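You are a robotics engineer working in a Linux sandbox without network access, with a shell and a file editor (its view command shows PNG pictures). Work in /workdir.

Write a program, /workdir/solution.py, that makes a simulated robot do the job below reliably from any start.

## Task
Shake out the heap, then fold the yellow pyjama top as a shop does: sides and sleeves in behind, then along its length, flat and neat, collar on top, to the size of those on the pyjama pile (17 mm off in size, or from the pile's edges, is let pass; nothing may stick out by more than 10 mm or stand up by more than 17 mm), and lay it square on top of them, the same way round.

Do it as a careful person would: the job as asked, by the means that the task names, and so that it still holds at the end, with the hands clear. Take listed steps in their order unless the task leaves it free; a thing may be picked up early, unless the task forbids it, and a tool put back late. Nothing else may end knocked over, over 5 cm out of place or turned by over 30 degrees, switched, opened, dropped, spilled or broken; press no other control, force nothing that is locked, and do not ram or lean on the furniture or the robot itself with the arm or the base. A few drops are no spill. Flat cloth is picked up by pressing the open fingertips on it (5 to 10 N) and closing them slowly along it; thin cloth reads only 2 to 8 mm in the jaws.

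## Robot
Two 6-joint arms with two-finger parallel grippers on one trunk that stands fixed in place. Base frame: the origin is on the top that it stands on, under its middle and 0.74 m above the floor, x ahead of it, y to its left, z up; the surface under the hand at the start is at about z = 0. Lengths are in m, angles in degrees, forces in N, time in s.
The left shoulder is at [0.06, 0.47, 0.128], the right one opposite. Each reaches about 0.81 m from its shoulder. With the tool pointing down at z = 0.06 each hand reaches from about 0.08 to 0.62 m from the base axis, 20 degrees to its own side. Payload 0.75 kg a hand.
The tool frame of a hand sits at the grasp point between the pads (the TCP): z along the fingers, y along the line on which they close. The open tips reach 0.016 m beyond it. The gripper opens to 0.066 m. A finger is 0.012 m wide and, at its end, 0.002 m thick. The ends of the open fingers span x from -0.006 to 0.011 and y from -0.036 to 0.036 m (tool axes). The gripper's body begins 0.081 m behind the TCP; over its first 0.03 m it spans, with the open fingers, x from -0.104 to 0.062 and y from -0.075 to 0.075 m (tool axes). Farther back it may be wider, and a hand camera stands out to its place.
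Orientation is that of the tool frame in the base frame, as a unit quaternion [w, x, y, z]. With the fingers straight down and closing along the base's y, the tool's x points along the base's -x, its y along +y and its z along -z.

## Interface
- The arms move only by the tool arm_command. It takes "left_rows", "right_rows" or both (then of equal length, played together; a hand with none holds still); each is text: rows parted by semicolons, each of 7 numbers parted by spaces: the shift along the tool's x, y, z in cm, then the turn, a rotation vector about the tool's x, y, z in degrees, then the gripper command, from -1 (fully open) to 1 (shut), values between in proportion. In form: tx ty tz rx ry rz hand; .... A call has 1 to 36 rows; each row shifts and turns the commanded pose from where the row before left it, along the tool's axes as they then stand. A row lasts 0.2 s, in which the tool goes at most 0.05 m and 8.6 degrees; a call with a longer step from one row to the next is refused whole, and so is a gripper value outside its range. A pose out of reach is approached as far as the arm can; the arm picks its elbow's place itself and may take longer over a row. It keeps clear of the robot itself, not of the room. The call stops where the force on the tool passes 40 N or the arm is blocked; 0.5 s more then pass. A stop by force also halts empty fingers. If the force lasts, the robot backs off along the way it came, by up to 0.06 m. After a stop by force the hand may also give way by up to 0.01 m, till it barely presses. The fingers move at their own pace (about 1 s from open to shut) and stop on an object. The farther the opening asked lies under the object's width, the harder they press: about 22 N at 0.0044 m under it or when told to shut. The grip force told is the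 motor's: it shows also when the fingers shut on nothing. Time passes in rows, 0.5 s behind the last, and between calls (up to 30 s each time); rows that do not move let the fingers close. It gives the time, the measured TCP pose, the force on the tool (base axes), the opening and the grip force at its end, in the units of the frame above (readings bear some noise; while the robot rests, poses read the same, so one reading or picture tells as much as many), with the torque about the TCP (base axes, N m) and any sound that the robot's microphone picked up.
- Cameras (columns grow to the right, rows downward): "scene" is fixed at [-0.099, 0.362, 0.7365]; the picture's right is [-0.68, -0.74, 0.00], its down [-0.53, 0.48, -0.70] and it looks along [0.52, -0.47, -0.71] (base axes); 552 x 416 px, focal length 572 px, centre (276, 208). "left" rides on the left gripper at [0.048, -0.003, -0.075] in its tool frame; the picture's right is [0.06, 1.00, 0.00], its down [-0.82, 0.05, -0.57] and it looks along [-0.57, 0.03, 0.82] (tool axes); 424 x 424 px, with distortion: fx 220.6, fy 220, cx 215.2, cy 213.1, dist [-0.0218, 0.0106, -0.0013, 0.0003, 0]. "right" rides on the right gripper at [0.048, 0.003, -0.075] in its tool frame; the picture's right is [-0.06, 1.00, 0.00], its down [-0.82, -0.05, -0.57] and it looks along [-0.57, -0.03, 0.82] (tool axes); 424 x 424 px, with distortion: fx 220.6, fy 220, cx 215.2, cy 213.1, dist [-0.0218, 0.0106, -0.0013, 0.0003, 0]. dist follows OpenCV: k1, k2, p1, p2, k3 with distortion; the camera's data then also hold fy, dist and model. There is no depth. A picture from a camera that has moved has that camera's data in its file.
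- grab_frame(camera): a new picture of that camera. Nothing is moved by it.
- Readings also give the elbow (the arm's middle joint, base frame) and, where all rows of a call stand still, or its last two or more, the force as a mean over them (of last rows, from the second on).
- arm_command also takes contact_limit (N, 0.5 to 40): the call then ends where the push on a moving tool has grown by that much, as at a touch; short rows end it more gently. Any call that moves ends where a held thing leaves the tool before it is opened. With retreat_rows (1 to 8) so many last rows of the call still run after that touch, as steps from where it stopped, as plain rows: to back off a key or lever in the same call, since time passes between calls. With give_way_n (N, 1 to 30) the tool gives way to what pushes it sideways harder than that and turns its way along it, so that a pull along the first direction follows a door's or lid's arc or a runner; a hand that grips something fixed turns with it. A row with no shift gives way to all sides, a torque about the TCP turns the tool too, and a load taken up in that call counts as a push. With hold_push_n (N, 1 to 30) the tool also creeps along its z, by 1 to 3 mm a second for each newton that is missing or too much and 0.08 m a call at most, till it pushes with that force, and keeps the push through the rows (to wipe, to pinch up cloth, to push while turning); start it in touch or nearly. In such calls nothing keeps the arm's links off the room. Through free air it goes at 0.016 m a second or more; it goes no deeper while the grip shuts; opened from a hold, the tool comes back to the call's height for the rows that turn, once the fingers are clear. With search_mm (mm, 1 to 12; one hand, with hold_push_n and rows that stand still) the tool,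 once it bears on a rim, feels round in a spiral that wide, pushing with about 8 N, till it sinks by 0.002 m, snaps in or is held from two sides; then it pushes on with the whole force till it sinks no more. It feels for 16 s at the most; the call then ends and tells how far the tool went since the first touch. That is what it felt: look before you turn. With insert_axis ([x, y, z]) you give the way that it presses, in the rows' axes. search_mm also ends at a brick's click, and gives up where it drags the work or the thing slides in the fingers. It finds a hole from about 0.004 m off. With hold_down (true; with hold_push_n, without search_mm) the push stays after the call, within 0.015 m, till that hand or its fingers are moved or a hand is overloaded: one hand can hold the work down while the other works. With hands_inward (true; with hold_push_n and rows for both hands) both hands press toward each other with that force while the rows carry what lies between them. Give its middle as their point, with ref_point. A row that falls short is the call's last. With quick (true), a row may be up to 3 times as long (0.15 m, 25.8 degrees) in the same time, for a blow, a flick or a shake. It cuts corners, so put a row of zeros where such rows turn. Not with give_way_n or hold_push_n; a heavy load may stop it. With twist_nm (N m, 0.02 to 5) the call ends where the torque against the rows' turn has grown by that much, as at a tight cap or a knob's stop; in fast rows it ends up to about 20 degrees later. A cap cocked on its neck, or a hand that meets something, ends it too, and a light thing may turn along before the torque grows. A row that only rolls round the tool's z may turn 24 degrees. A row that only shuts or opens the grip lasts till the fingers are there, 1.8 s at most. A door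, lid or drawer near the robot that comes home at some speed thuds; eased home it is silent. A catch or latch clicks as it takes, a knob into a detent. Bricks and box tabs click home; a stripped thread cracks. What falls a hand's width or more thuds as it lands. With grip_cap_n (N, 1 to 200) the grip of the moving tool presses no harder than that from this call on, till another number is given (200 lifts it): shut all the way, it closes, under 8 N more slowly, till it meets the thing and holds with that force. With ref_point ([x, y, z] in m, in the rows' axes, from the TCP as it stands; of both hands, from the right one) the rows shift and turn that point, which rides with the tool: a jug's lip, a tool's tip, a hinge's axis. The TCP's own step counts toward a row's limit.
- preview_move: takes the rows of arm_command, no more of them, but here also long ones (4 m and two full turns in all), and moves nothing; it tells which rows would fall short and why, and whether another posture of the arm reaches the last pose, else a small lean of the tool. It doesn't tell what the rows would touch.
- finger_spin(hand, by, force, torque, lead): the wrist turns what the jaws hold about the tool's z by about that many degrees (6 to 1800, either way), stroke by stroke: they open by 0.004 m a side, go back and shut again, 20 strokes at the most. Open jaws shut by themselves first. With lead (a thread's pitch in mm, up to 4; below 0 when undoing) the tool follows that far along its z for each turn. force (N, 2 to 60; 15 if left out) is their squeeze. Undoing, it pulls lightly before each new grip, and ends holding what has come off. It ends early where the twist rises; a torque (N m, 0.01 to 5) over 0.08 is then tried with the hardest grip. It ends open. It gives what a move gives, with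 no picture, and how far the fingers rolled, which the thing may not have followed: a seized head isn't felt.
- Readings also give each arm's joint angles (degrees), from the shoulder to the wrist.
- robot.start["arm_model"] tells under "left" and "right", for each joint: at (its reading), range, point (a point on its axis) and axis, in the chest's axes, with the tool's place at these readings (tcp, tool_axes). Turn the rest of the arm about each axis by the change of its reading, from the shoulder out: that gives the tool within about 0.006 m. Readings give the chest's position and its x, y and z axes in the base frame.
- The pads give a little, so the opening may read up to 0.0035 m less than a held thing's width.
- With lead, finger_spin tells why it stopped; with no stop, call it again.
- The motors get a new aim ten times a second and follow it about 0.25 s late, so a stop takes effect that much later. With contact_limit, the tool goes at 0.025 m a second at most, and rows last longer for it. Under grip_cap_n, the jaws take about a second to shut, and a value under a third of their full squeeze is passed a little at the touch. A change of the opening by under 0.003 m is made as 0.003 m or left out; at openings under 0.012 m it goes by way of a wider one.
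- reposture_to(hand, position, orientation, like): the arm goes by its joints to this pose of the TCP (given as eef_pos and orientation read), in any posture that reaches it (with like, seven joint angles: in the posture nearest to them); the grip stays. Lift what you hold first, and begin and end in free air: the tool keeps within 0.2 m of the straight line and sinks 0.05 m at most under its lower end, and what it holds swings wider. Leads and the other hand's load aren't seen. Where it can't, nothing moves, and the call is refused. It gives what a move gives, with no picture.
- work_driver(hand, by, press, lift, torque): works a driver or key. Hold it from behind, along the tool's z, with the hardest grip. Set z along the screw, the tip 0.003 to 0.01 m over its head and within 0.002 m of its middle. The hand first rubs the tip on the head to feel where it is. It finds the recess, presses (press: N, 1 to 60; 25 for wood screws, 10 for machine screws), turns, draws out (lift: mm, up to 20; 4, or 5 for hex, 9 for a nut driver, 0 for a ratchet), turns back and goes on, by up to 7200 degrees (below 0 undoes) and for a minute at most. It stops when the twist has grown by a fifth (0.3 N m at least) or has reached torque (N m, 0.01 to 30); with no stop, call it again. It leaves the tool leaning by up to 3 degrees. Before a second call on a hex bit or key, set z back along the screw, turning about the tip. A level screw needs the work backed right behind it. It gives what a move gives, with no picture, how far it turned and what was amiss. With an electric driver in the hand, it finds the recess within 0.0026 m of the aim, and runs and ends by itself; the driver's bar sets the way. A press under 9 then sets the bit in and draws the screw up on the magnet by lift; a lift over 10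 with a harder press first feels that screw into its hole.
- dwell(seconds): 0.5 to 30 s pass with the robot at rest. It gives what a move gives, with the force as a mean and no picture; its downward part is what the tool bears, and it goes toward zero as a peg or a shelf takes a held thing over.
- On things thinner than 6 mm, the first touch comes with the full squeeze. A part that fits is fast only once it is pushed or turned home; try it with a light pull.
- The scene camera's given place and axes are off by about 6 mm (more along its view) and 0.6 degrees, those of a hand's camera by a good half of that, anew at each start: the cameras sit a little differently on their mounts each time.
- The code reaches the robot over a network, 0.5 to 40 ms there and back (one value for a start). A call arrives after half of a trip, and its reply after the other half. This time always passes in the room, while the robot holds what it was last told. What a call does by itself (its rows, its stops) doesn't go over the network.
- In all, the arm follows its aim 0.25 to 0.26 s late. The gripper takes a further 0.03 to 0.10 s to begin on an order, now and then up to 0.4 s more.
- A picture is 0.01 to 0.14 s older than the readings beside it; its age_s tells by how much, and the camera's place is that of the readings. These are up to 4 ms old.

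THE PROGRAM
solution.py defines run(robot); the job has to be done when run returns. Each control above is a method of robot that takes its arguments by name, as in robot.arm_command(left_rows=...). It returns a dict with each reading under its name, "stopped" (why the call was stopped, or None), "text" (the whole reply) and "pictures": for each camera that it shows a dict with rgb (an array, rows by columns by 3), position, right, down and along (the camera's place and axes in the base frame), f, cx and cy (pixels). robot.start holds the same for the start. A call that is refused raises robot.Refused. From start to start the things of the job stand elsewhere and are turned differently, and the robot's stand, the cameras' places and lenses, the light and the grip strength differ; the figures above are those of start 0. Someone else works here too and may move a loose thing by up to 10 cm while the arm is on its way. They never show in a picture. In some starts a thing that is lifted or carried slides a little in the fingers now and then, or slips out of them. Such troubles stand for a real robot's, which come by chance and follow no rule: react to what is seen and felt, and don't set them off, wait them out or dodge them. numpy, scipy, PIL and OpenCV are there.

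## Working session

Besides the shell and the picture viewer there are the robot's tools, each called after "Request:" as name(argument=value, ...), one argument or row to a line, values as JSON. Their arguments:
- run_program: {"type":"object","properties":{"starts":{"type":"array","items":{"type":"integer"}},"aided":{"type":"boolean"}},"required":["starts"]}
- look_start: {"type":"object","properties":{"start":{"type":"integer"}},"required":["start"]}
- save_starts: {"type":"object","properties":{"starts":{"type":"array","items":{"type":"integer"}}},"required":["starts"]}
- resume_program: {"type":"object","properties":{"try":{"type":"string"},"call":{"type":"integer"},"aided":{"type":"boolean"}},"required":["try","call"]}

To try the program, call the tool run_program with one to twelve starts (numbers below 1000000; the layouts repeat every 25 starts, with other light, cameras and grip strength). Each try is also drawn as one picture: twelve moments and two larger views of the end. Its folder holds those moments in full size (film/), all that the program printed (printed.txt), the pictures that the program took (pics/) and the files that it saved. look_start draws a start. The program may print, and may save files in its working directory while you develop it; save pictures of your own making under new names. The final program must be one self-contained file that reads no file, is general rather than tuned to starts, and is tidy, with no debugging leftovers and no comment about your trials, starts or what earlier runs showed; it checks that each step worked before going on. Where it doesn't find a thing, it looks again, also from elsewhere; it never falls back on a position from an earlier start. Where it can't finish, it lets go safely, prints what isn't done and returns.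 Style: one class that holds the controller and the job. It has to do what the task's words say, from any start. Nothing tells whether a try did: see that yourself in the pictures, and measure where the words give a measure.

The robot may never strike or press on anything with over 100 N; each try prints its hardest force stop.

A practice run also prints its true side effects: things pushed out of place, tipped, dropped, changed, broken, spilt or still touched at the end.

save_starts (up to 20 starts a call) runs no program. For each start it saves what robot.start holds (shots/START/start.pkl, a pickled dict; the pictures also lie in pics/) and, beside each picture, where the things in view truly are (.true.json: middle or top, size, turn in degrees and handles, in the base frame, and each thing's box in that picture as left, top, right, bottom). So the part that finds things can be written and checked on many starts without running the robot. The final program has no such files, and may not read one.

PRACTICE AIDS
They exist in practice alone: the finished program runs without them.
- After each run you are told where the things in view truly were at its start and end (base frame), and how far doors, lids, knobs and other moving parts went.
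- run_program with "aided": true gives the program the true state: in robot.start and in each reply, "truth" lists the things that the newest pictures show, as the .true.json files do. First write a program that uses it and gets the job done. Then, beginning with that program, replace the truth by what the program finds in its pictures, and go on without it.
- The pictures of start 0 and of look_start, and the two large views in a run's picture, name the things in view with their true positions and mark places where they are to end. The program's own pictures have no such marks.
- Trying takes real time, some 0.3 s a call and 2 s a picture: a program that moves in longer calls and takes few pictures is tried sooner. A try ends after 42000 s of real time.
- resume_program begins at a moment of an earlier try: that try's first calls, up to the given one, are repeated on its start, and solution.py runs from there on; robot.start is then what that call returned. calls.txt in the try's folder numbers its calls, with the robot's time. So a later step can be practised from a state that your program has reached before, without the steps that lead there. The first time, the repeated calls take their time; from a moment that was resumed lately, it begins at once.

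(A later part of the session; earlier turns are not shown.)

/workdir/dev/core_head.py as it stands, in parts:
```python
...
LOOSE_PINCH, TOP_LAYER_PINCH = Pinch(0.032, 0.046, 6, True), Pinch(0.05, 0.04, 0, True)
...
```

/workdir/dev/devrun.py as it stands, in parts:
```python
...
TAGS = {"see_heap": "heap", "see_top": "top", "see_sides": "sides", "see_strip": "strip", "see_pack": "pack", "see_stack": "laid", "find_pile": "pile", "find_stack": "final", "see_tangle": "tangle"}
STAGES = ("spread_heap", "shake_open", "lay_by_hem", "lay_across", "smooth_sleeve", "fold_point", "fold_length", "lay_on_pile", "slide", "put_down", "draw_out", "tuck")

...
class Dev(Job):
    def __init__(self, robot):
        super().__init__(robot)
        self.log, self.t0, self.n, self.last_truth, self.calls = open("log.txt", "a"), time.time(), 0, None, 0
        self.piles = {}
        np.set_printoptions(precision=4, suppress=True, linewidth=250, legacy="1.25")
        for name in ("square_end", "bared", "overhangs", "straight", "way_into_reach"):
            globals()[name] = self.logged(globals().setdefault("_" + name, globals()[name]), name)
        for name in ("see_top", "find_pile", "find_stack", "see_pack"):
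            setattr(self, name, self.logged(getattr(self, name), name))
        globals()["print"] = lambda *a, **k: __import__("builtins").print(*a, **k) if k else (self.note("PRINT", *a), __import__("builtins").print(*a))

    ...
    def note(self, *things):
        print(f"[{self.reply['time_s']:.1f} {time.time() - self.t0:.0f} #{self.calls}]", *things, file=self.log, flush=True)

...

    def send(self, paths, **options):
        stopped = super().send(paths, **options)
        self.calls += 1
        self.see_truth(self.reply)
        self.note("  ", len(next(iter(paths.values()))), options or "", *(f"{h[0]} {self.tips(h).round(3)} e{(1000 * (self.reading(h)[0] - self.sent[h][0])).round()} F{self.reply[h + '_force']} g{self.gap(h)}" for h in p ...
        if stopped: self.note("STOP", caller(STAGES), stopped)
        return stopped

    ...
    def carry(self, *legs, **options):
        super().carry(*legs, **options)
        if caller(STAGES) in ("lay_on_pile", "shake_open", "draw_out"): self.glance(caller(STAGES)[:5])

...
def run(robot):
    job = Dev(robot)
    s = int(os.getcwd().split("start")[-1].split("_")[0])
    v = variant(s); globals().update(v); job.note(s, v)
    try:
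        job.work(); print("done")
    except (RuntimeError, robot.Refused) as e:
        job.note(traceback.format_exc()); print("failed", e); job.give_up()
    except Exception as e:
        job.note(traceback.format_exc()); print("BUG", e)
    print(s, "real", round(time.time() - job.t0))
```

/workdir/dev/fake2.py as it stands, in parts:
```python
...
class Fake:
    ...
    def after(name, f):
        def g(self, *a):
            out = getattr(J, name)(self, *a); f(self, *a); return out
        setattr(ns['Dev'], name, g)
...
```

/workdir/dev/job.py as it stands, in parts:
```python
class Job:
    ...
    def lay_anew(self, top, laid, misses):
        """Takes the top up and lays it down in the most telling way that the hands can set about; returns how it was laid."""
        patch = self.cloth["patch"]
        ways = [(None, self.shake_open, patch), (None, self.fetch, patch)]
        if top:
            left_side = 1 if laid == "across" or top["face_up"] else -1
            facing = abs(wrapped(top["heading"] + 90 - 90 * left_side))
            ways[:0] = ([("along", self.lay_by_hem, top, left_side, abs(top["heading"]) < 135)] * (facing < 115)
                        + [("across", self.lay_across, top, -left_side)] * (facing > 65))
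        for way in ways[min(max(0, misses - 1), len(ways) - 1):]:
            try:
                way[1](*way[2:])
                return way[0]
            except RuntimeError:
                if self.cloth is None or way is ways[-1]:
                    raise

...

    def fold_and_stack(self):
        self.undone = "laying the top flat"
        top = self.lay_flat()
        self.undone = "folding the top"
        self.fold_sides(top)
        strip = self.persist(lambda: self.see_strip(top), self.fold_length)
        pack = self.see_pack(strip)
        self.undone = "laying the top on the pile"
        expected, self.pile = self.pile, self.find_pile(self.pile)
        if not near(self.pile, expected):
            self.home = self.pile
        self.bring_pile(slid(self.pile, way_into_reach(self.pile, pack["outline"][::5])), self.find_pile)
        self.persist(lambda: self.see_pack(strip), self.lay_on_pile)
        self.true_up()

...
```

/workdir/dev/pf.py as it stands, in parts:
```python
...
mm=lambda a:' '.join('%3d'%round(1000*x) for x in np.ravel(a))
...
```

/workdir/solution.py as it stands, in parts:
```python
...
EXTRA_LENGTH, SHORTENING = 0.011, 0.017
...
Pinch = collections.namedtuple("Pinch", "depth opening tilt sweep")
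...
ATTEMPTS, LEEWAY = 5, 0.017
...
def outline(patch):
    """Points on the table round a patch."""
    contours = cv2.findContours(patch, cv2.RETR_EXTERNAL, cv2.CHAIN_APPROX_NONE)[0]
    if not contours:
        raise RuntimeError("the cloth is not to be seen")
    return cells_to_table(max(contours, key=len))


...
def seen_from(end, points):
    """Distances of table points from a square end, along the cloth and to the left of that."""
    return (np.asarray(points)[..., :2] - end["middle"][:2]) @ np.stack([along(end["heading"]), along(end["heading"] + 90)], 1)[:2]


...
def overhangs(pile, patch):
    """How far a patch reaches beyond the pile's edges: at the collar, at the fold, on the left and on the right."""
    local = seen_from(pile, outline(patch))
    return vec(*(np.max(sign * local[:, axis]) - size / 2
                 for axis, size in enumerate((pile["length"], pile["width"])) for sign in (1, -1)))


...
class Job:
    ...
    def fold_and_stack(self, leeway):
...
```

```bash
cd /workdir/dev; cat core_cam.py core_see.py core_plan.py
```

```text
def camera_axes(picture):
    u, _, v = np.linalg.svd(np.stack([picture["right"], picture["down"], picture["along"]], 1))
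    return u @ v


def lens(picture):
    K = np.array([[picture["f"], 0, picture["cx"]], [0, picture.get("fy", picture["f"]), picture["cy"]], [0, 0, 1]], float)
    return K, np.asarray(picture.get("dist", np.zeros(5)), float)


def sight_rays(picture, pixels):
    """Unit directions, in the camera's axes, of pixels."""
    flat = cv2.undistortPoints(np.asarray(pixels, float).reshape(-1, 1, 2), *lens(picture)).reshape(-1, 2)
    rays = np.c_[flat, np.ones(len(flat))]
    return rays / np.linalg.norm(rays, axis=1, keepdims=True)


def finger_mask(picture):
    """The pixels that the open fingers hide in a hand camera's picture."""
    mask = np.zeros(picture["rgb"].shape[:2], np.uint8)
    if "dist" in picture:
        cv2.fillPoly(mask, [np.array([(160, 150), (0, 188), (0, 424), (80, 424), (165, 195)]),
                            np.array([(278, 150), (424, 188), (424, 424), (345, 424), (275, 195)])], 1)
    return mask


def features(picture):
    """Sight rays and descriptors of the picture's distinct spots, the black robot left out."""
    rgb = picture["rgb"]
    value = cv2.GaussianBlur(rgb.max(2), (0, 0), 2)
    hidden = cv2.dilate((value < 0.42 * np.median(value)).astype(np.uint8), np.ones((7, 7), np.uint8)) | finger_mask(picture)
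    spots, described = cv2.SIFT_create(700, contrastThreshold=0.012).detectAndCompute(
        cv2.cvtColor(rgb, cv2.COLOR_RGB2GRAY), 255 * (1 - hidden))
    if len(spots) < 2:
        return np.zeros((0, 3)), np.zeros((0, 128), np.float32)
    return sight_rays(picture, [s.pt for s in spots]), np.sqrt(described / (described.sum(1, keepdims=True) + 1e-9))


def corrected_camera(picture, errors):
    """Place and axes of a camera, given the errors of its mount and of its arm's joint readings."""
    position, axes = np.asarray(picture["position"], float), picture["axes"]
    mount_turn = cv2.Rodrigues(errors[6:9])[0]
    if picture["camera"] == "scene":
        return position + errors[9:], mount_turn @ axes
    p, R = forward_kinematics(picture["camera"], picture["joints"])[:2]
    q, S = forward_kinematics(picture["camera"], picture["joints"] + np.degrees(errors[:6]))[:2]
    return q + S @ (R.T @ (position - p) + errors[9:]), S @ mount_turn @ R.T @ axes


def calibrate(pictures):
    """Errors of joints and mounts that make the sight rays to matching spots meet; and the rays that do, per camera."""
    found = [features(picture) for picture in pictures]
    matcher, pairs = cv2.BFMatcher(), []
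    for i, (rays_i, described_i) in enumerate(found):
        for j, (rays_j, described_j) in enumerate(found[:i]):
            if min(len(rays_i), len(rays_j)) < 2 or np.linalg.norm(pictures[i]["position"] - pictures[j]["position"]) < 0.02:
                continue
            good = [m for m, second in matcher.knnMatch(described_i, described_j, k=2) if m.distance < 0.78 * second.distance]
            if len(good) >= 6:
                pairs += [(i, j, *rays_i[m.queryIdx], *rays_j[m.trainIdx]) for m in good]
    if not pairs:
        raise RuntimeError("the cameras show nothing to take their bearings from")
    pairs = np.array(pairs)
    first, second = pairs[:, 0].astype(int), pairs[:, 1].astype(int)
    cameras = HANDS + ("scene",)
    owner = np.array([cameras.index(picture["camera"]) for picture in pictures])
    arm_spread = [0.02, 0.01, 0.01] + [0.06] * 3 + [0.005] * 3 + [0.003] * 3
    spread = np.array(arm_spread * 2 + [1e-6] * 6 + [0.008] * 3 + [0.006] * 3)

    def misses(x):
        placed = [corrected_camera(picture, x.reshape(3, 12)[k]) for picture, k in zip(pictures, owner)]
        positions, axes = np.array([c[0] for c in placed]), np.array([c[1] for c in placed])
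        a = np.einsum("nij,nj->ni", axes[first], pairs[:, 2:5])
        b = np.einsum("nij,nj->ni", axes[second], pairs[:, 5:8])
        base = positions[first] - positions[second]
        normal_a, normal_b = np.cross(base, a), np.cross(base, b)
        return (a * normal_b).sum(1) / np.sqrt((normal_a ** 2).sum(1) + (normal_b ** 2).sum(1) + 1e-12)

    x = np.zeros(len(spread))
    for scale in [0.06] * 3 + [0.03] * 3 + [0.012] * 3 + [0.006] * 3 + [0.003] * 5:
        miss = misses(x)
        weight = 0.3 / scale ** 2 / (1 + (miss / scale) ** 2) ** 2
        slopes = np.stack([(misses(x + 1e-6 * step) - miss) / 1e-6 for step in np.eye(len(x))], 1)
        x -= np.linalg.solve(slopes.T @ (slopes * weight[:, None]) + np.diag(spread ** -2.0),
                             slopes.T @ (weight * miss) + x / spread ** 2)
    meet = np.abs(misses(x)) < 0.004
    support = {camera: int(np.sum(meet & ((owner[first] == k) | (owner[second] == k)))) for k, camera in enumerate(cameras)}
    return dict(zip(cameras, x.reshape(3, 12))), support


def cells_to_table(cells):
    """Table coordinates of OpenCV points (column, row) of the plan view."""
    return PLAN_CORNER + CELL * np.asarray(cells, float).reshape(-1, 2)[:, ::-1]


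def project(picture, points):
    """Pixels of points and their distance ahead of the camera."""
    local = (np.asarray(points, np.float32) - picture["place"].astype(np.float32)) @ picture["view"].astype(np.float32)
    depth = np.maximum(local[..., 2], 1e-3)
    x, y = np.clip(local[..., 0] / depth, -1.6, 1.6), np.clip(local[..., 1] / depth, -1.6, 1.6)
    K, (k1, k2, p1, p2, k3) = lens(picture)
    r2 = x * x + y * y
    radial = 1 + r2 * (k1 + r2 * (k2 + r2 * k3))
    u = K[0, 0] * (x * radial + 2 * p1 * x * y + p2 * (r2 + 2 * x * x)) + K[0, 2]
    v = K[1, 1] * (y * radial + p1 * (r2 + 2 * y * y) + 2 * p2 * x * y) + K[1, 2]
    return np.stack([u, v], -1).astype(np.float32), depth


def plan_points(height, step=1):
    rows, columns = np.mgrid[:PLAN_SHAPE[0]:step, :PLAN_SHAPE[1]:step]
    return np.stack([PLAN_CORNER[0] + CELL * rows, PLAN_CORNER[1] + CELL * columns, np.full(rows.shape, height)], -1).astype(np.float32)


def colour_layers(picture):
    """Per pixel, from 0 to 255: yellow cloth, the pile's top, white print, and not hidden by the robot.

    Colours are judged against the wood of the table in the same picture.
    """
    def chroma(blur):
        smooth = cv2.GaussianBlur(picture["rgb"].astype(np.float32), (0, 0), blur)
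        log = np.log(smooth + 3)
        return np.stack([log[..., 0] - log[..., 1], log[..., 1] - log[..., 2], smooth.max(2)], -1)

    fine, coarse, fingers = chroma(0.7), chroma(1.6), finger_mask(picture)
    on_table = cv2.remap(coarse * (1 - fingers)[..., None], project(picture, plan_points(0.0, 3))[0], None, cv2.INTER_NEAREST)
    warm = on_table[(on_table[..., 0] > 0.08) & (on_table[..., 1] > 0.2) & (on_table[..., 2] > 35)]
    if len(warm) < 50:
        return np.zeros(fingers.shape + (4,), np.uint8)
    tint = warm[:, 1] - warm[:, 0]
    wood = np.median(warm[tint < np.percentile(tint, 15) + 0.16], 0)
    red, yellow = fine[..., 0] - wood[0], fine[..., 1] - wood[1]
    neutral = (np.abs(coarse[..., 0] - wood[0] + 0.25) < 0.22) & (np.abs(coarse[..., 1] - wood[1] + 0.42) < 0.25)
    robot = (neutral & (coarse[..., 2] < 0.55 * wood[2])) | (coarse[..., 2] < 0.2 * wood[2])
    hidden = cv2.dilate(cv2.morphologyEx(robot.astype(np.uint8), cv2.MORPH_OPEN, square(5)) | fingers,
                        square(7))
    cloth = np.clip((yellow - red - 0.05) / 0.26, 0, 1) * (red > -0.3) * (yellow > 0)
    pile = np.clip((-red - 0.2) / 0.35, 0, 1) * np.clip((yellow + 0.8) / 0.2, 0, 1)
    white = (yellow < -0.25) & (red > -0.42) & (fine[..., 2] > 0.85 * wood[2])
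    return (255 * np.stack([cloth, pile, white, 1 - hidden], -1)).round().astype(np.uint8)


def plan_views(pictures, height):
    """Each picture's colour layers laid on a level plane, and how much each cell of it counts."""
    points = plan_points(height)
    for picture in pictures:
        pixels, depth = project(picture, points)
        flat = cv2.remap(picture["layers"], pixels, None, cv2.INTER_LINEAR) / np.float32(255)
        steep = (picture["place"][2] - height) / np.linalg.norm(points - picture["place"].astype(np.float32), axis=2)
        yield flat[..., :3], (flat[..., 3] > 0.99) * np.clip(steep - 0.35, 0, 1) ** 2 / depth ** 2 * picture.get("trust", 1)


def plan(pictures, height):
    """The blended plan view: layers for cloth, pile and print, and where anything was seen."""
    blend = total = 0
    for layers, weight in plan_views(pictures, height):
        blend, total = blend + layers * weight[..., None], total + weight
    return blend / (total[..., None] + 1e-9), total > 0


def square(size):
    return np.ones((size, size), np.uint8)


def area(mask):
    return float(mask.sum()) * CELL ** 2


def centre_of(patch):
    return vec(*cells_to_table(cv2.findNonZero(patch)).mean(0), 0.0)


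def largest_patch(mask):
    """The largest connected part of a mask, with its holes filled."""
    mask = cv2.morphologyEx(mask.astype(np.uint8), cv2.MORPH_OPEN, square(3))
    contours = cv2.findContours(mask, cv2.RETR_EXTERNAL, cv2.CHAIN_APPROX_NONE)[0]
    patch = np.zeros(mask.shape, np.uint8)
    if contours:
        cv2.drawContours(patch, [max(contours, key=cv2.contourArea)], -1, 1, cv2.FILLED)
    return patch


def outline(patch):
    """Points on the table round a patch."""
    contours = cv2.findContours(patch, cv2.RETR_EXTERNAL, cv2.CHAIN_APPROX_NONE)[0]
    if not contours:
        raise RuntimeError("the cloth is not to be seen")
    return cells_to_table(max(contours, key=len))


def cloth_in(pictures, height):
    """The yellow top in plan: its patch, the white print on it, and whether all of its edge is in view."""
    layers, seen = plan(pictures, height)
    yellow = largest_patch(layers[..., 0] > 0.5)
    hull = cv2.fillConvexPoly(np.zeros_like(yellow), cv2.convexHull(cv2.findNonZero(yellow)), 1) if yellow.any() else yellow
    white = cv2.morphologyEx((layers[..., 2] > 0.5).astype(np.uint8), cv2.MORPH_OPEN, square(3)) & hull
    patch = largest_patch(cv2.morphologyEx(yellow | white, cv2.MORPH_CLOSE, square(3)))
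    return {"patch": patch, "white": white, "height": height,
            "whole": area(patch) > 0.01 and area(cv2.dilate(patch, square(5)) & (1 - patch) & ~seen) < 0.0002}


def bared(cloth, pictures):
    """How much of the place where the cloth was seen shows none in newer pictures."""
    layers, seen = plan(pictures, cloth["height"])
    inside = cv2.erode(cloth["patch"], square(13)) & (1 - cv2.dilate(cloth["white"], square(21)))
    return area(cv2.morphologyEx(inside & seen & (np.maximum(layers[..., 0], layers[..., 2]) < 0.2), cv2.MORPH_OPEN, square(9)))


def footprint(pictures, height=0.006):
    """The part of the table that a heap covers from all sides."""
    return largest_patch(sum(weight * ((np.maximum(layers[..., 0], layers[..., 2]) < 0.3) - 0.12)
                             for layers, weight in plan_views(pictures, height)) < 0)


def distance_field(patch):
    """A function that tells how far points lie outside a patch (below zero: inside)."""
    field = cv2.distanceTransform(1 - patch, cv2.DIST_L2, 5) - cv2.distanceTransform(patch, cv2.DIST_L2, 5)
    field = CELL * (field - 0.5 * np.sign(field))
    return lambda points: map_coordinates(field, ((np.asarray(points)[:, :2] - PLAN_CORNER) / CELL).T, order=1, mode="nearest")


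def tip_of(patch, point, radius=0.035):
    """The direction in which the cloth spreads from a point of its outline."""
    near = cells_to_table(cv2.findNonZero(patch)) - point
    return unit(vec(*near[np.linalg.norm(near, axis=1) < radius].mean(0), 0.0))


def far_ends(patch):
    """The two points of a patch that lie farthest apart."""
    hull = cv2.convexHull(outline(patch).astype(np.float32)).reshape(-1, 2).astype(float)
    return max(itertools.combinations(hull, 2), key=lambda two: np.linalg.norm(two[0] - two[1]))


def spot(end, length, aside, height=0.0):
    """A point given by its distance from a square end, along the cloth and to the left of that."""
    return end["middle"] + length * along(end["heading"]) + aside * along(end["heading"] + 90) + height * UP


def seen_from(end, points):
    """Distances of table points from a square end, along the cloth and to the left of that."""
    return (np.asarray(points)[..., :2] - end["middle"][:2]) @ np.stack([along(end["heading"]), along(end["heading"] + 90)], 1)[:2]


def square_end(patch, width, depth, near=None):
    """The end of a patch that is most like the end of a strip of this width, with straight sides `depth` long.

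    Gives its middle, the heading into the cloth, its width, the share of its edges that lie as they should,
    the length of the patch and its outline as seen from there.
    """
    distance = distance_field(patch)
    across, down = np.linspace(-0.45, 0.45, 31), np.linspace(0.012, depth, 20)

    def misses(x):
        end = {"middle": vec(x[0], x[1], 0), "heading": 1000 * x[2]}
        return distance(np.vstack([spot(end, 0.0, x[3] * across[:, None])] + [spot(end, down[:, None], side * x[3] / 2) for side in (-1, 1)]))

    edge = outline(patch)
    centre = centre_of(patch)[:2]
    corners = cv2.approxPolyDP(cv2.convexHull(edge.astype(np.float32)), 0.004, True).reshape(-1, 2)
    guesses = []
    for a, b in itertools.permutations(corners.astype(float), 2):
        heading = heading_of(b - a) + 90
        if 0.6 * width < np.linalg.norm(b - a) < 1.25 * width and along(heading)[:2] @ (centre - a) > 0:
            if near is None or abs(wrapped(heading - near)) < 35:
                guesses.append(vec(*(a + b) / 2, heading / 1000, np.linalg.norm(b - a)))
    fits = []
    for x in sorted(guesses, key=lambda x: np.minimum(np.abs(misses(x)), 0.03).sum())[:6]:
        for scale in (0.01, 0.003):
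            x = least_squares(misses, x, loss="cauchy", f_scale=scale, x_scale=0.01, diff_step=1e-3, max_nfev=25).x
        fit = np.mean(1 / (1 + (misses(x) / 0.007) ** 4))
        fits.append((fit - 2 * abs(x[3] - width), {"middle": vec(x[0], x[1], 0), "heading": wrapped(1000 * x[2]), "width": x[3], "fit": fit}))
    if not fits:
        return None
    end = max(fits, key=lambda item: item[0])[1]
    local = seen_from(end, edge)
    return dict(end, length=local[np.abs(local[:, 1]) < 0.085, 0].max() + CELL / 2, local=local)


def breadth(local, side, length):
    """How far an outline, as seen from a square end, reaches to one side at a distance from that end."""
    apart = np.abs(local[:, 0] - length)
    return (side * local[apart < apart.min() + 0.004, 1]).max()


def cross_section(local, length):
    """The middle and the width of an outline at a distance from a square end."""
    left, right = breadth(local, 1, length), breadth(local, -1, length)
    return (left - right) / 2, left + right


def cuff_of(local, side):
    """The place, along and aside, at which to take the cuff of an outline."""
    length = local[side * local[:, 1] > (side * local[:, 1]).max() - 0.004, 0].mean() - 0.012
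    return length, breadth(local, side, length)


def collar_tips(local):
    """The middle between the shoulders of an outline, and by hand the ends of its collar."""
    chest = local[np.abs(local[:, 0] - local[:, 0].max() + 0.06) < 0.02, 1]
    middle, tips = (chest.max() + chest.min()) / 2, {}
    for hand in HANDS:
        aside = SIDE[hand] * (local[:, 1] - middle)
        tips[hand] = local[np.argmax(local[:, 0] - 10 * (aside - 0.058) ** 2 - (aside < 0.045))]
    return middle, tips


def pile_in(pictures):
    """The pile's top: its middle, the heading of its collar, its size and its outline; None if it does not show."""
    layers = plan(pictures, PILE_TOP - 0.002)[0]
    patch = largest_patch(layers[..., 1] > 0.5)
    moon = patch & (layers[..., 2] > 0.5)
    end = square_end(patch, 0.18, 0.17, heading_of(centre_of(patch) - centre_of(moon))) if moon.any() else None
    return end and dict(end, middle=spot(end, end["length"] / 2, 0), length=end["length"] + RIM, width=end["width"] + RIM,
                        outline=outline(patch))


def overhangs(pile, local):
    """How far an outline, as seen from the pile, reaches beyond its edges: [[collar, fold], [left, right]]."""
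    return np.stack([local.max(0), -local.min(0)], 1) - vec(pile["length"], pile["width"])[:, None] / 2


def fault_of(pile, local):
    """What is amiss with the outline of the top on the pile, if anything."""
    beyond = overhangs(pile, local)
    if np.abs(beyond.sum(1)).max() > LEEWAY:
        return "the top has not come to the pile's size"
    if np.abs(beyond).max() > LEEWAY:
        return "the top has not come to lie square on the pile"
    edges = [[breadth(local[:, ::-1], -1, aside) - pile["length"] / 2 for aside in np.linspace(-0.07, 0.07, 15)]]
    edges += [[breadth(local, side, length) - pile["width"] / 2 for length in np.linspace(-0.09, 0.06, 15)] for side in (1, -1)]
    if np.min(edges) < -2 * LEEWAY or np.max(np.max(edges, 1) - np.median(edges, 1)) > 0.011:
        return "an edge of the top is not straight"
    return None


def hand_for(end, side):
    """The hand that is nearer to a side of cloth which lies along the table."""
    return "left" if side * along(end["heading"] + 90)[1] > 0 else "right"


def ready_to_fold(top):
    return (not top["face_up"] and not top["curled"] and top["fit"] > 0.93 and top["length"] > FLAT_LENGTH
            and abs(top["heading"]) > 171 and top["middle"][0] < 0.58)


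def straight(end, width, short):
    """Whether folded cloth has even sides about a width apart, up to `short` of its far end."""
    sides = np.array([[breadth(end["local"], side, length) for length in np.arange(0.02, end["length"] - short, 0.01)] for side in (1, -1)])
    return np.ptp(sides, axis=1).max() < EVEN and abs(sides.max(1).sum() - width) < EVEN + 0.002


def arch(start, goal, rise):
    """Points on the way over which an edge is folded, with a rest at the goal."""
    return [start + (goal - start) * (1 - math.cos(a)) / 2 + rise * math.sin(a) * UP for a in np.radians([36, 72, 108, 144, 180, 180])]


def near(pile, goal):
    ahead, aside = seen_from(goal, pile["middle"])
    return abs(aside) < 0.022 and math.hypot(ahead, aside) < 0.04 and abs(wrapped(pile["heading"] - goal["heading"])) < 15


def slid(pile, way, share=1.0):
    """The pile after a share of a way: (distance to its left, its turn)."""
    distance, twist = share * way[0], share * way[1]
    chord = distance * np.sinc(twist / 360) * along(pile["heading"] + 90 + twist / 2)
    return dict(pile, middle=pile["middle"] + chord, heading=pile["heading"] + twist)


def way_to(pile, goal):
    """The way that comes nearest to bringing the pile to a goal pose."""
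    def misses(way):
        there = slid(pile, way)
        return np.append((there["middle"] - goal["middle"])[:2], 0.0015 * wrapped(there["heading"] - goal["heading"]))

    distance, twist = least_squares(misses, (seen_from(pile, goal["middle"])[1], 0.0), x_scale=(0.01, 5)).x
    return distance, np.clip(twist, -300 * abs(distance), 300 * abs(distance))


def pushing_point(way):
    """Where, along the pile's side, a push makes it take a way."""
    return 0.014 * math.radians(way[1]) / way[0]


def pushing(hand, pile, way, first, last, leans):
    """Fingertip poses that steer the pile between two shares of a way, or None if the hand cannot follow."""
    side = -math.copysign(1, way[0])
    stages = [(slid(pile, way, first), 0.036)] + [(slid(pile, way, share), -0.006) for share in np.linspace(first, last, 6)]
    for nearer, lean, yaw in itertools.product((0.0, 0.025), leans, (90, -90)):
        point = np.clip(pushing_point(way), -0.065, 0.045) - nearer
        poses = [(spot(stage, max(point, -0.065), side * (pile["width"] / 2 + gap), 0.012),
                  tool_axes(stage["heading"] + yaw, lean, stage["heading"] - 90 * side)) for stage, gap in stages]
        if all(feasible(hand, p - TIP * R[:, 2], R) for p, R in poses):
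            if np.ptp([inverse_kinematics(hand, p - TIP * R[:, 2], R)[5] for p, R in poses]) < 180:
                return poses
    return None


def pushes(pile, way, tiers=3):
    """The hands and their poses that slide the pile, in one push or two; None if they cannot.

    Fingers that lean well back touch the lowest top alone, so that the others ride on it.
    """
    for leans, share in itertools.product(((30, 35, 25, 40, 45, 50), (20, 15, 10), (5, 0))[:tiers], (0.0, 0.4, 0.6, 0.25)):
        rest = pushing("right", pile, way, share, 1.0, leans)
        first = rest and share and pushing("left", pile, way, 0.0, share, (30, 40, 50, 58))
        if rest and (first or not share):
            return [(hand, poses) for hand, poses in (("left", first), ("right", rest)) if poses]
    return None


def possible_way(pile, goal):
    """The way that the hands can follow which is most like the best one toward a goal pose, with its pushes."""
    distance, twist = way_to(pile, goal)
    for share, more in itertools.product((1.0, 0.93, 0.75, 0.5), (0, -4, 4, -8, 8, -13, 13)):
        way = share * distance, share * (twist + more)
        planned = pushes(pile, way)
        if planned:
            return way, planned
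    raise RuntimeError("the hands cannot get behind the pile")


def way_into_reach(pile, cloth):
    """The way on which to slide the pile so that both hands reach it, short of the cloth and with a way back."""
    options = []
    for way in itertools.product(np.arange(0.03, 0.36, 0.015), range(-60, 61, 5)):
        there = slid(pile, way)
        room = np.hypot(*np.maximum(0, np.abs(seen_from(there, cloth)) - (pile["length"] / 2, pile["width"] / 2)).T).min()
        first, last = (spot(there, ahead, 0.075) - SHOULDER["left"] for ahead in (-0.13, 0.095))
        reach = max(np.hypot(*first[:2]) - 0.02, np.hypot(*last[:2]))
        cramped = max(0, 0.19 - np.hypot(*(spot(there, -0.115, -0.075) - SHOULDER["right"])[:2]))
        if room > 0.025 and first[0] > 0.0 and reach < 0.75 and there["middle"][1] < cloth[:, 1].min() and abs(pushing_point(way)) < 0.075:
            options.append((10 * max(0, reach - 0.66) + 10 * max(0, 0.08 - first[0]) + 10 * cramped + 0.5 * way[0]
                            + 0.0015 * abs(way[1]) / way[0], way))
    for _, way in sorted(options):
        if pushes(pile, way, 2) and pushes(slid(pile, way), way_to(slid(pile, way), pile), 2):
            return way
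    raise RuntimeError("the pile cannot be brought within reach of both hands")
```

```bash
cd /workdir/dev; cat fake2.py; cat pf.py
```

```text
"""kinematic stand-in with a flat painted world"""
import random, pickle, sys, os, glob, json, numpy as np, cv2
from scipy.spatial.transform import Rotation as Rot
src = open('/workdir/solution.py').read(); ns = {}; exec(src, ns); globals().update({k: v for k, v in ns.items() if not k.startswith('__')})
def shirt(kind, hem, heading):
    e = {"middle": vec(*hem, 0), "heading": heading}
    h = {"flat": [(0, .162), (.25, .162), (.245, .22), (.33, .236), (.375, .155), (.43, .058), (.41, 0)],
         "flop": [(0, .162), (.2, .162), (.26, .24), (.28, .22), (.28, 0)], "strip": [(0, .095), (.41, .095), (.43, .058), (.41, 0)],
         "laid": [(0, .095), (.21, .095), (.229, .058), (.21, 0)], "pack": [(.19, .095), (.41, .095), (.43, .058), (.41, 0)]}[kind]
    P = np.array([spot(e, *q, {"laid": 0.056, "pack": 0.014, "strip": 0.009}.get(kind, 0)) for q in h + [(a, -b) for a, b in h[::-1]]])
    return P, [spot(e, .015, .15), spot(e, .015, -.15), spot(e, .32, -.25), spot(e, .32, .25)]
class Fake:
    class Refused(Exception): pass
    def __init__(s, n):
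        s.start = pickle.load(open(f'/workdir/shots/{n}/start.pkl', 'rb')); s.cur = dict(s.start); s.t = 0; s.n = n
        s.P = {h: (np.array(s.start[h + '_eef_pos']), Rot.from_quat(np.roll(s.start[h + '_orientation'], -1))) for h in HANDS}
        s.mount = {}
        for h in HANDS:
            p, R = s.P[h]; pic = s.start['pictures'][h]; s.mount[h] = (R.inv().apply(pic['position'] - p), R.inv().as_matrix() @ camera_axes(pic))
        for f in glob.glob(f'/workdir/shots/{n}/pics/*.true.json'):
            for t in json.load(open(f))['things']:
                if 'folded' in t['name'] and t['centre'][2] > 0.025: s.pile = t
        s.B = n % 25 in (2, 5, 8, 9, 11, 12, 20, 21, 23); s.releases = 0; s.closed = False; s.low = 9; s.gap = 9
    def arm_command(s, quick=False, **kw):
        for h in HANDS:
            if h + '_rows' not in kw: continue
            p, R = s.P[h]; rows = [np.array(r.split(), float) for r in kw[h + '_rows'].split(';')]; k = 3 if quick else 1
            assert len(rows) <= 36
            for r in rows:
                assert np.linalg.norm(r[:3]) <= 5.0 * k and np.linalg.norm(r[3:6]) <= 8.6 * k and abs(r[6]) <= 1, r
                p = p + R.apply(r[:3] / 100); R = R * Rot.from_rotvec(r[3:6], degrees=True)
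                if s.t > 3 and not feasible(h, p, R.as_matrix(), -0.5): print('infeasible', s.t, h, p.round(3), inverse_kinematics(h, p, R.as_matrix()))
            if 'hold_push_n' in kw: p = p + 0.008 * R.apply(kw.get('insert_axis', [0, 0, 1]))
            s.P[h] = (p, R); s.cur[h + '_eef_pos'] = list(p); s.cur[h + '_orientation'] = list(np.roll(R.as_quat(), 1)); s.cur[h + '_finger_gap'] = max(0.004, 0.033 * (1 - r[6]))
            if 'hold_push_n' in kw: s.P[h] = (p + 0.005 * R.apply(kw.get('insert_axis', [0, 0, 1])), R)
            q = inverse_kinematics(h, p, R.as_matrix()) * JOINT_SIGN[h]; s.cur[h + '_joint angles'] = list(np.insert(q, 2, 0))
        closed = any(s.cur[h + '_finger_gap'] < 0.005 for h in HANDS); s.releases += s.closed and not closed; s.closed = closed
        s.t += 0.5 + 0.2 * len(rows); s.cur['time_s'] = s.t; s.cur['stopped'] = None
        if closed and 'hold_push_n' not in kw and random.random() < s.chance:
            s.cur['stopped'] = 'left the tool'; s.cur[random.choice([h for h in HANDS if s.cur[h + '_finger_gap'] < 0.005]) + '_finger_gap'] = 0.0
        return dict(s.cur)
    def reposture_to(s, hand, position, orientation, like=None):
        s.P[hand] = (np.array(position), Rot.from_quat(np.roll(orientation, -1))); s.t += 1
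        return dict(s.cur)
    state = 'heap'; chance = float(os.environ.get('SLIP', 0))
    def world(s):
        k = s.state; hem, hd = (0.548, 0.05), 178
        if k == 'heap': return np.array([(.2, .07, 0), (.224, .156, 0), (.33, .14, 0), (.39, .02, 0), (.344, -.056, 0), (.25, -.03, 0)]), None, None
        if k == 'lay1': return (*shirt('flop', (0.49, 0.03), 176), vec(0.25, 0.04, 0) if s.B else None)
        if k == 'opened': return (*shirt('flop', (0.54, 0.09), 176), vec(0.3, 0.09, 0) if s.B else None)
        if k == 'across': return (*shirt('flop', (0.34, -0.03), 92), None)
        if k == 'near': return (*shirt('flat', (0.165, 0.05), 2), vec(0.42, 0.04, 0))
        if k == 'laid':
            e = {"middle": vec(*s.pile['centre'][:2], 0), "heading": s.pile['yaw'] + 90}
            return (*shirt('laid', spot(e, -0.1145, 0)[:2], e['heading']), spot(e, -0.04, 0, 0.056))
        return (*shirt(k, hem, hd), None)
    def grab_frame(s, camera):
        pic = dict(s.start['pictures'][camera])
        if camera in HANDS:
            p, R = s.P[camera]; pic['position'] = p + R.apply(s.mount[camera][0]); pic['right'], pic['down'], pic['along'] = (R.as_matrix() @ s.mount[camera][1]).T
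        pic['place'], pic['view'] = np.array(pic['position']), camera_axes(pic)
        im = np.zeros_like(pic['rgb']); im[:] = (165, 120, 78)
        def fill(P, c):
            P = np.vstack([np.linspace(a, b, 20) for a, b in zip(P, np.roll(P, -1, 0))]); cv2.fillPoly(im, [np.round(project(pic, P)[0] * 8).astype('i4')], c, cv2.LINE_AA, 3)
        disc = lambda c: np.array([c + 0.03 * along(a) for a in range(0, 360, 20)])
        e = {"middle": vec(*s.pile['centre'][:2], 0.04), "heading": s.pile['yaw'] + 90}
        fill(np.array([spot(e, *q) for q in ((-.11, .09), (.095, .09), (.11, .055), (.095, 0), (.11, -.055), (.095, -.09), (-.11, -.09))]), (60, 130, 120)); fill(disc(spot(e, -0.04, 0)), (220, 220, 215))
        P, own, moon = s.world(); fill(P, (175, 138, 58))
        if moon is not None: fill(disc(moon), (220, 220, 215))
        pic['rgb'] = im; s.t += 0.05
        return dict(s.cur, pictures={camera: pic}, truth=[dict(name='yellow', neck=[0,0,1], top_z=0, own_corners=0)])
def hook(r):
    J = ns['Job']
    def after(name, f):
        def g(self, *a):
            out = getattr(J, name)(self, *a); f(self, *a); return out
        setattr(ns['Dev'], name, g)
    to = lambda k: lambda self, *a: setattr(r, 'state', k)
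    after('slide', lambda self, way: setattr(r, 'pile', dict(centre=self.pile['middle'], yaw=self.pile['heading'] - 90)))
    for name, k in dict(spread_heap='lay1', shake_open='opened', lay_across='across', fold_sides='strip', fold_length='pack', lay_on_pile='laid').items(): after(name, to(k))
    after('lay_by_hem', lambda self, top, side, far: setattr(r, 'state', 'flat' if far else 'near'))
    fails = [1] * int(os.environ.get('REDO', 0))
    def check(self, *a):
        if fails: fails.pop(); raise RuntimeError('pretend')
    after('check_stack', check)
if __name__ == '__main__':
    ns['calibrate'] = lambda pics: ({c: np.zeros(12) for c in HANDS + ('scene',)}, {c: 9999 for c in HANDS + ('scene',)})
    for n in sys.argv[1:]:
        os.system(f'rm -rf /tmp/fk_start{n}; mkdir -p /tmp/fk_start{n}'); os.chdir(f'/tmp/fk_start{n}'); random.seed(int(n))
        r = Fake(int(n)); hook(r); ns['run'](r); sys.stdout.write(f'sim time {round(r.t)} releases {r.releases}\n')
"""pf.py run starts which: edge profiles of the k-th laid keep against the true pile"""
exec(open('/workdir/dev/mv.py').read().split("if __name__")[0])
mm=lambda a:' '.join('%3d'%round(1000*x) for x in np.ravel(a))
def stack_cloth(d,pile):
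    corners = vec(-1, 1, 1, 1, 1, -1, -1, -1).reshape(4, 2) * (pile["length"] / 2, pile["width"] / 2)
    cells=seen_from(pile, plan_points(0.0)) / np.abs(corners[0])
    for p,a,b in zip(d['pics'],corners,np.roll(corners,1,axis=0)): p['trust']=1 + 30 * (cells @ np.sign((a + b).round(6)) >= np.abs(cells).max(2)).astype(np.uint8)
    return cloth_in(d['pics'],PILE_TOP+0.016)
if __name__=='__main__':
  a=sys.argv
  for dd in sorted(glob.glob(f'/workdir/runs/{a[1]}_start*'),key=lambda d:int(d.split('start')[1])):
    s=dd.split('start')[1]
    if a[2]!='all' and s not in a[2].split(','): continue
    fs=files(a[1],['laid'],[s])
    for f in (fs if a[3]=='all' else [fs[int(k)] for k in a[3].split(',') if fs]):
        d=load_keep(f); est=d['pile']; cloth=stack_cloth(d,est)
        pile=est
        if d['piles']: c,h=d['piles'][True]; pile=dict(middle=vec(*c[:2],0),heading=h+90,length=.229,width=.189)
        L=seen_from(pile,outline(cloth['patch']))
        prof={'fold':[breadth(L[:,::-1],-1,v)-.1145 for v in np.linspace(-.07,.07,15)],'left':[breadth(L,1,u)-.0945 for u in np.linspace(-.09,.06,15)],'right':[breadth(L,-1,u)-.0945 for u in np.linspace(-.09,.06,15)]}
        o=overhangs(pile,cloth['patch'])
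        teal=largest_patch(plan(d['pics'],PILE_TOP-0.002)[0][...,1]>0.5)
        print(s,f[-12:-9],'max',mm(o),'size',mm(o.reshape(2,2).sum(1)),'|',' | '.join(k+' '+mm([min(p),np.median(p)]) for k,p in prof.items()),'| moon %.4f'%area(cloth['white']),'z',d['truth'] and mm(d['truth']['top_z']-.042),'est',mm(seen_from(pile,est['middle'])),mm([est['length']-.229,est['width']-.189]),'teal',mm(overhangs(est,teal)) if teal.any() else '')
```

```bash
cd /workdir/dev; python3 - <<'E'
import re
s=open('devrun.py').read()
s=s.replace('"put_down", "draw_out", "tuck")','"put_down", "draw_out", "pat", "fetch")')
s=s.replace('("square_end", "bared", "overhangs", "straight", "way_into_reach")','("square_end", "bared", "overhangs", "straight", "way_into_reach", "fault_of")')
s=s.replace('in ("lay_on_pile", "shake_open", "draw_out"): self.glance','in ("lay_on_pile", "shake_open", "draw_out", "fetch"): self.glance')
s=s.replace('''    def send(self, paths, **options):
        stopped''','''    def fold_and_stack(self):
        self.attempt += 1
        v = variant(self.s, self.attempt); globals().update(v); self.note("ATTEMPT", self.attempt, v)
        super().fold_and_stack()
        self.note("GOOD", self.attempt)
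        if self.attempt <= FORCED and time.time() - self.t0 < CAP - 4500: raise RuntimeError("forced")

    def send(self, paths, **options):
        if time.time() - self.t0 > CAP: raise TimeoutError("cap")
        stopped''')
s=s.replace("        self.piles = {}\n","        self.piles, self.attempt = {}, 0\n")
s=s.replace("    v = variant(s); globals().update(v); job.note(s, v)\n","    job.s = s; globals().update(variant(s, 0))\n")
open('devrun.py','w').write(s)
s=open('fake2.py').read()
s=s.replace("after('check_stack', check)","after('true_up', check)").replace("dict(spread_heap='lay1', shake_open='opened',","dict(spread_heap='lay1', fetch='lay1', shake_open='opened',")
open('fake2.py','w').write(s)
s=open('pf.py').read()
s=s.replace("o=overhangs(pile,cloth['patch'])","o=overhangs(pile,L)").replace("mm(overhangs(est,teal))","mm(overhangs(est,seen_from(est,outline(teal))))")
open('pf.py','w').write(s)
E
cat > v10.py <<'E'


def variant(s, attempt):
    order = [0, 2, 3, 4, 5, 7, 8, 11, 14, 15, 20, 23]
    k = (order.index(s % 25) if s % 25 in order else s % 12) + max(0, attempt - 1)
    v = dict(ATTEMPTS=2, FORCED=1, CAP=9500)
    v.update(TOP_LAYER_PINCH=(Pinch(0.05, 0.04, 0, True), Pinch(0.036, 0.044, 0, True), Pinch(0.05, 0.04, 0, False))[k % 3], EXTRA_LENGTH=(0.018, 0.024)[k // 3 % 2])
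    return v
E
./mk devrun.py v10.py; python3 -m pyflakes ../solution.py 2>&1 | head -20; grep -n "CUFF_AT\|CORNER_SKEW\|OPENING_PINCH\|COLLAR_PINCH\|PULL\|OVERDRAW\|CORNER_BACK\|PAT_LEVEL" ../solution.py; time ./fk
```

```text
python3.13: No module named pyflakes
1:BUG can't multiply sequence by non-int of type 'numpy.bool' sim time 101 
2: BUG can't multiply sequence by non-int of type 'numpy.bool' sim time 101 
3: BUG can't multiply sequence by non-int of type 'numpy.bool' sim time 101 
4: BUG can't multiply sequence by non-int of type 'numpy.bool' sim time 102 
5: BUG can't multiply sequence by non-int of type 'numpy.bool' sim time 100 
6: BUG can't multiply sequence by non-int of type 'numpy.bool' sim time 101 
7: BUG can't multiply sequence by non-int of type 'numpy.bool' sim time 101 
8: BUG can't multiply sequence by non-int of type 'numpy.bool' sim time 100 
9: BUG can't multiply sequence by non-int of type 'numpy.bool' sim time 100 
10: BUG can't multiply sequence by non-int of type 'numpy.bool' sim time 102 
11: BUG can't multiply sequence by non-int of type 'numpy.bool' sim time 100 
12: BUG can't multiply sequence by non-int of type 'numpy.bool' sim time 101 
13: BUG can't multiply sequence by non-int of type 'numpy.bool' sim time 100 
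14: BUG can't multiply sequence by non-int of type 'numpy.bool' sim time 100 
15: BUG can't multiply sequence by non-int of type 'numpy.bool' sim time 101 
16: BUG can't multiply sequence by non-int of type 'numpy.bool' sim time 100 
17: BUG can't multiply sequence by non-int of type 'numpy.bool' sim time 100 
18: BUG can't multiply sequence by non-int of type 'numpy.bool' sim time 101 
19: BUG can't multiply sequence by non-int of type 'numpy.bool' sim time 100 
20: BUG can't multiply sequence by non-int of type 'numpy.bool' sim time 100 
21: BUG can't multiply sequence by non-int of type 'numpy.bool' sim time 100 
22: BUG can't multiply sequence by non-int of type 'numpy.bool' sim time 100 
23: BUG can't multiply sequence by non-int of type 'numpy.bool' sim time 100 
24: BUG can't multiply sequence by non-int of type 'numpy.bool' sim time 100 
25: BUG can't multiply sequence by non-int of type 'numpy.bool' sim time 100 
26:
real	0m51.420s
user	1m29.130s
sys	0m8.304s
```

```bash
cd /workdir/dev; python3 - <<'E'
s=open('job.py').read()
old='''            ways[:0] = ([("along", self.lay_by_hem, top, left_side, abs(top["heading"]) < 135)] * (facing < 115)
                        + [("across", self.lay_across, top, -left_side)] * (facing > 65))
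'''
new='''            if facing > 65:
                ways.insert(0, ("across", self.lay_across, top, -left_side))
            if facing < 115:
                ways.insert(0, ("along", self.lay_by_hem, top, left_side, abs(top["heading"]) < 135))
'''
assert old in s
open('job.py','w').write(s.replace(old,new))
E
./mk devrun.py v10.py; time ./fk
```

```text
1:While laying the top on the pile, forced: shaking it out anew. sim time 752 
2: While laying the top on the pile, forced: shaking it out anew. sim time 753 
3: While laying the top on the pile, forced: shaking it out anew. sim time 766 
4: While laying the top on the pile, forced: shaking it out anew. sim time 761 
5: While laying the top on the pile, forced: shaking it out anew. sim time 747 
6: While laying the top on the pile, forced: shaking it out anew. sim time 768 
7: While laying the top on the pile, forced: shaking it out anew. sim time 759 
8: While laying the top on the pile, forced: shaking it out anew. sim time 744 
9: While laying the top on the pile, forced: shaking it out anew. failed the pile is not to be seen sim time 485 
10: While laying the top on the pile, forced: shaking it out anew. sim time 763 
11: While laying the top on the pile, forced: shaking it out anew. sim time 769 
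12: While laying the top on the pile, forced: shaking it out anew. failed the pile is not to be seen sim time 497 
13: While laying the top on the pile, forced: shaking it out anew. sim time 783 
14: While laying the top on the pile, forced: shaking it out anew. sim time 760 
15: While laying the top on the pile, forced: shaking it out anew. sim time 762 
16: While laying the top on the pile, forced: shaking it out anew. failed the pile is not to be seen sim time 474 
17: While laying the top on the pile, forced: shaking it out anew. failed the pile is not to be seen sim time 483 
18: While laying the top on the pile, forced: shaking it out anew. sim time 740 
19: While laying the top on the pile, forced: shaking it out anew. sim time 741 
20: While laying the top on the pile, forced: shaking it out anew. sim time 752 
21: While laying the top on the pile, forced: shaking it out anew. sim time 789 
22: While laying the top on the pile, forced: shaking it out anew. sim time 787 
23: While laying the top on the pile, forced: shaking it out anew. sim time 735 
24: While laying the top on the pile, forced: shaking it out anew. sim time 783 
25: While laying the top on the pile, forced: shaking it out anew. sim time 753 
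26:
real	4m7.622s
user	7m14.852s
sys	0m34.709s
```

```bash
cd /workdir/dev; python3 - <<'E'
s=open('fake2.py').read()
s=s.replace("fetch='lay1'","fetch='bunch'").replace("        if k == 'lay1':","        if k == 'bunch': return np.array([(.2, .12, 0), (.3, .2, 0), (.55, .28, 0), (.6, .15, 0), (.5, .08, 0), (.3, .07, 0)]), None, None\n        if k == 'lay1':")
open('fake2.py','w').write(s)
E
time SLIP=0.03 ./fk
```

```text
1:While laying the top on the pile, forced: shaking it out anew. sim time 825 
2: While laying the top on the pile, forced: shaking it out anew. sim time 1031 
4: While laying the top on the pile, forced: shaking it out anew. sim time 829 
5: While laying the top on the pile, forced: shaking it out anew. sim time 802 
6: While laying the top on the pile, forced: shaking it out anew. failed the top does not come to lie flat sim time 695 
7: While laying the top on the pile, forced: shaking it out anew. sim time 821 
8: While laying the top on the pile, forced: shaking it out anew. sim time 779 
9: While laying the top on the pile, forced: shaking it out anew. sim time 811 
10: While laying the top on the pile, forced: shaking it out anew. sim time 884 
11: While laying the top on the pile, forced: shaking it out anew. sim time 843 
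13: While laying the top on the pile, forced: shaking it out anew. sim time 867 
14: While laying the top on the pile, forced: shaking it out anew. sim time 817 
15: While laying the top on the pile, forced: shaking it out anew. sim time 796 
16: While laying the top on the pile, forced: shaking it out anew. sim time 960 
17: While laying the top on the pile, forced: shaking it out anew. sim time 1040 
18: While laying the top on the pile, forced: shaking it out anew. sim time 832 
19: While laying the top on the pile, forced: shaking it out anew. sim time 797 
20: While laying the top on the pile, forced: shaking it out anew. sim time 862 
21: While laying the top on the pile, forced: shaking it out anew. sim time 847 
23: While laying the top on the pile, forced: shaking it out anew. sim time 783 
24: While laying the top on the pile, forced: shaking it out anew. sim time 844 
25: While laying the top on the pile, forced: shaking it out anew. sim time 789 
26:
real	4m40.531s
user	8m21.325s
sys	0m41.632s
```

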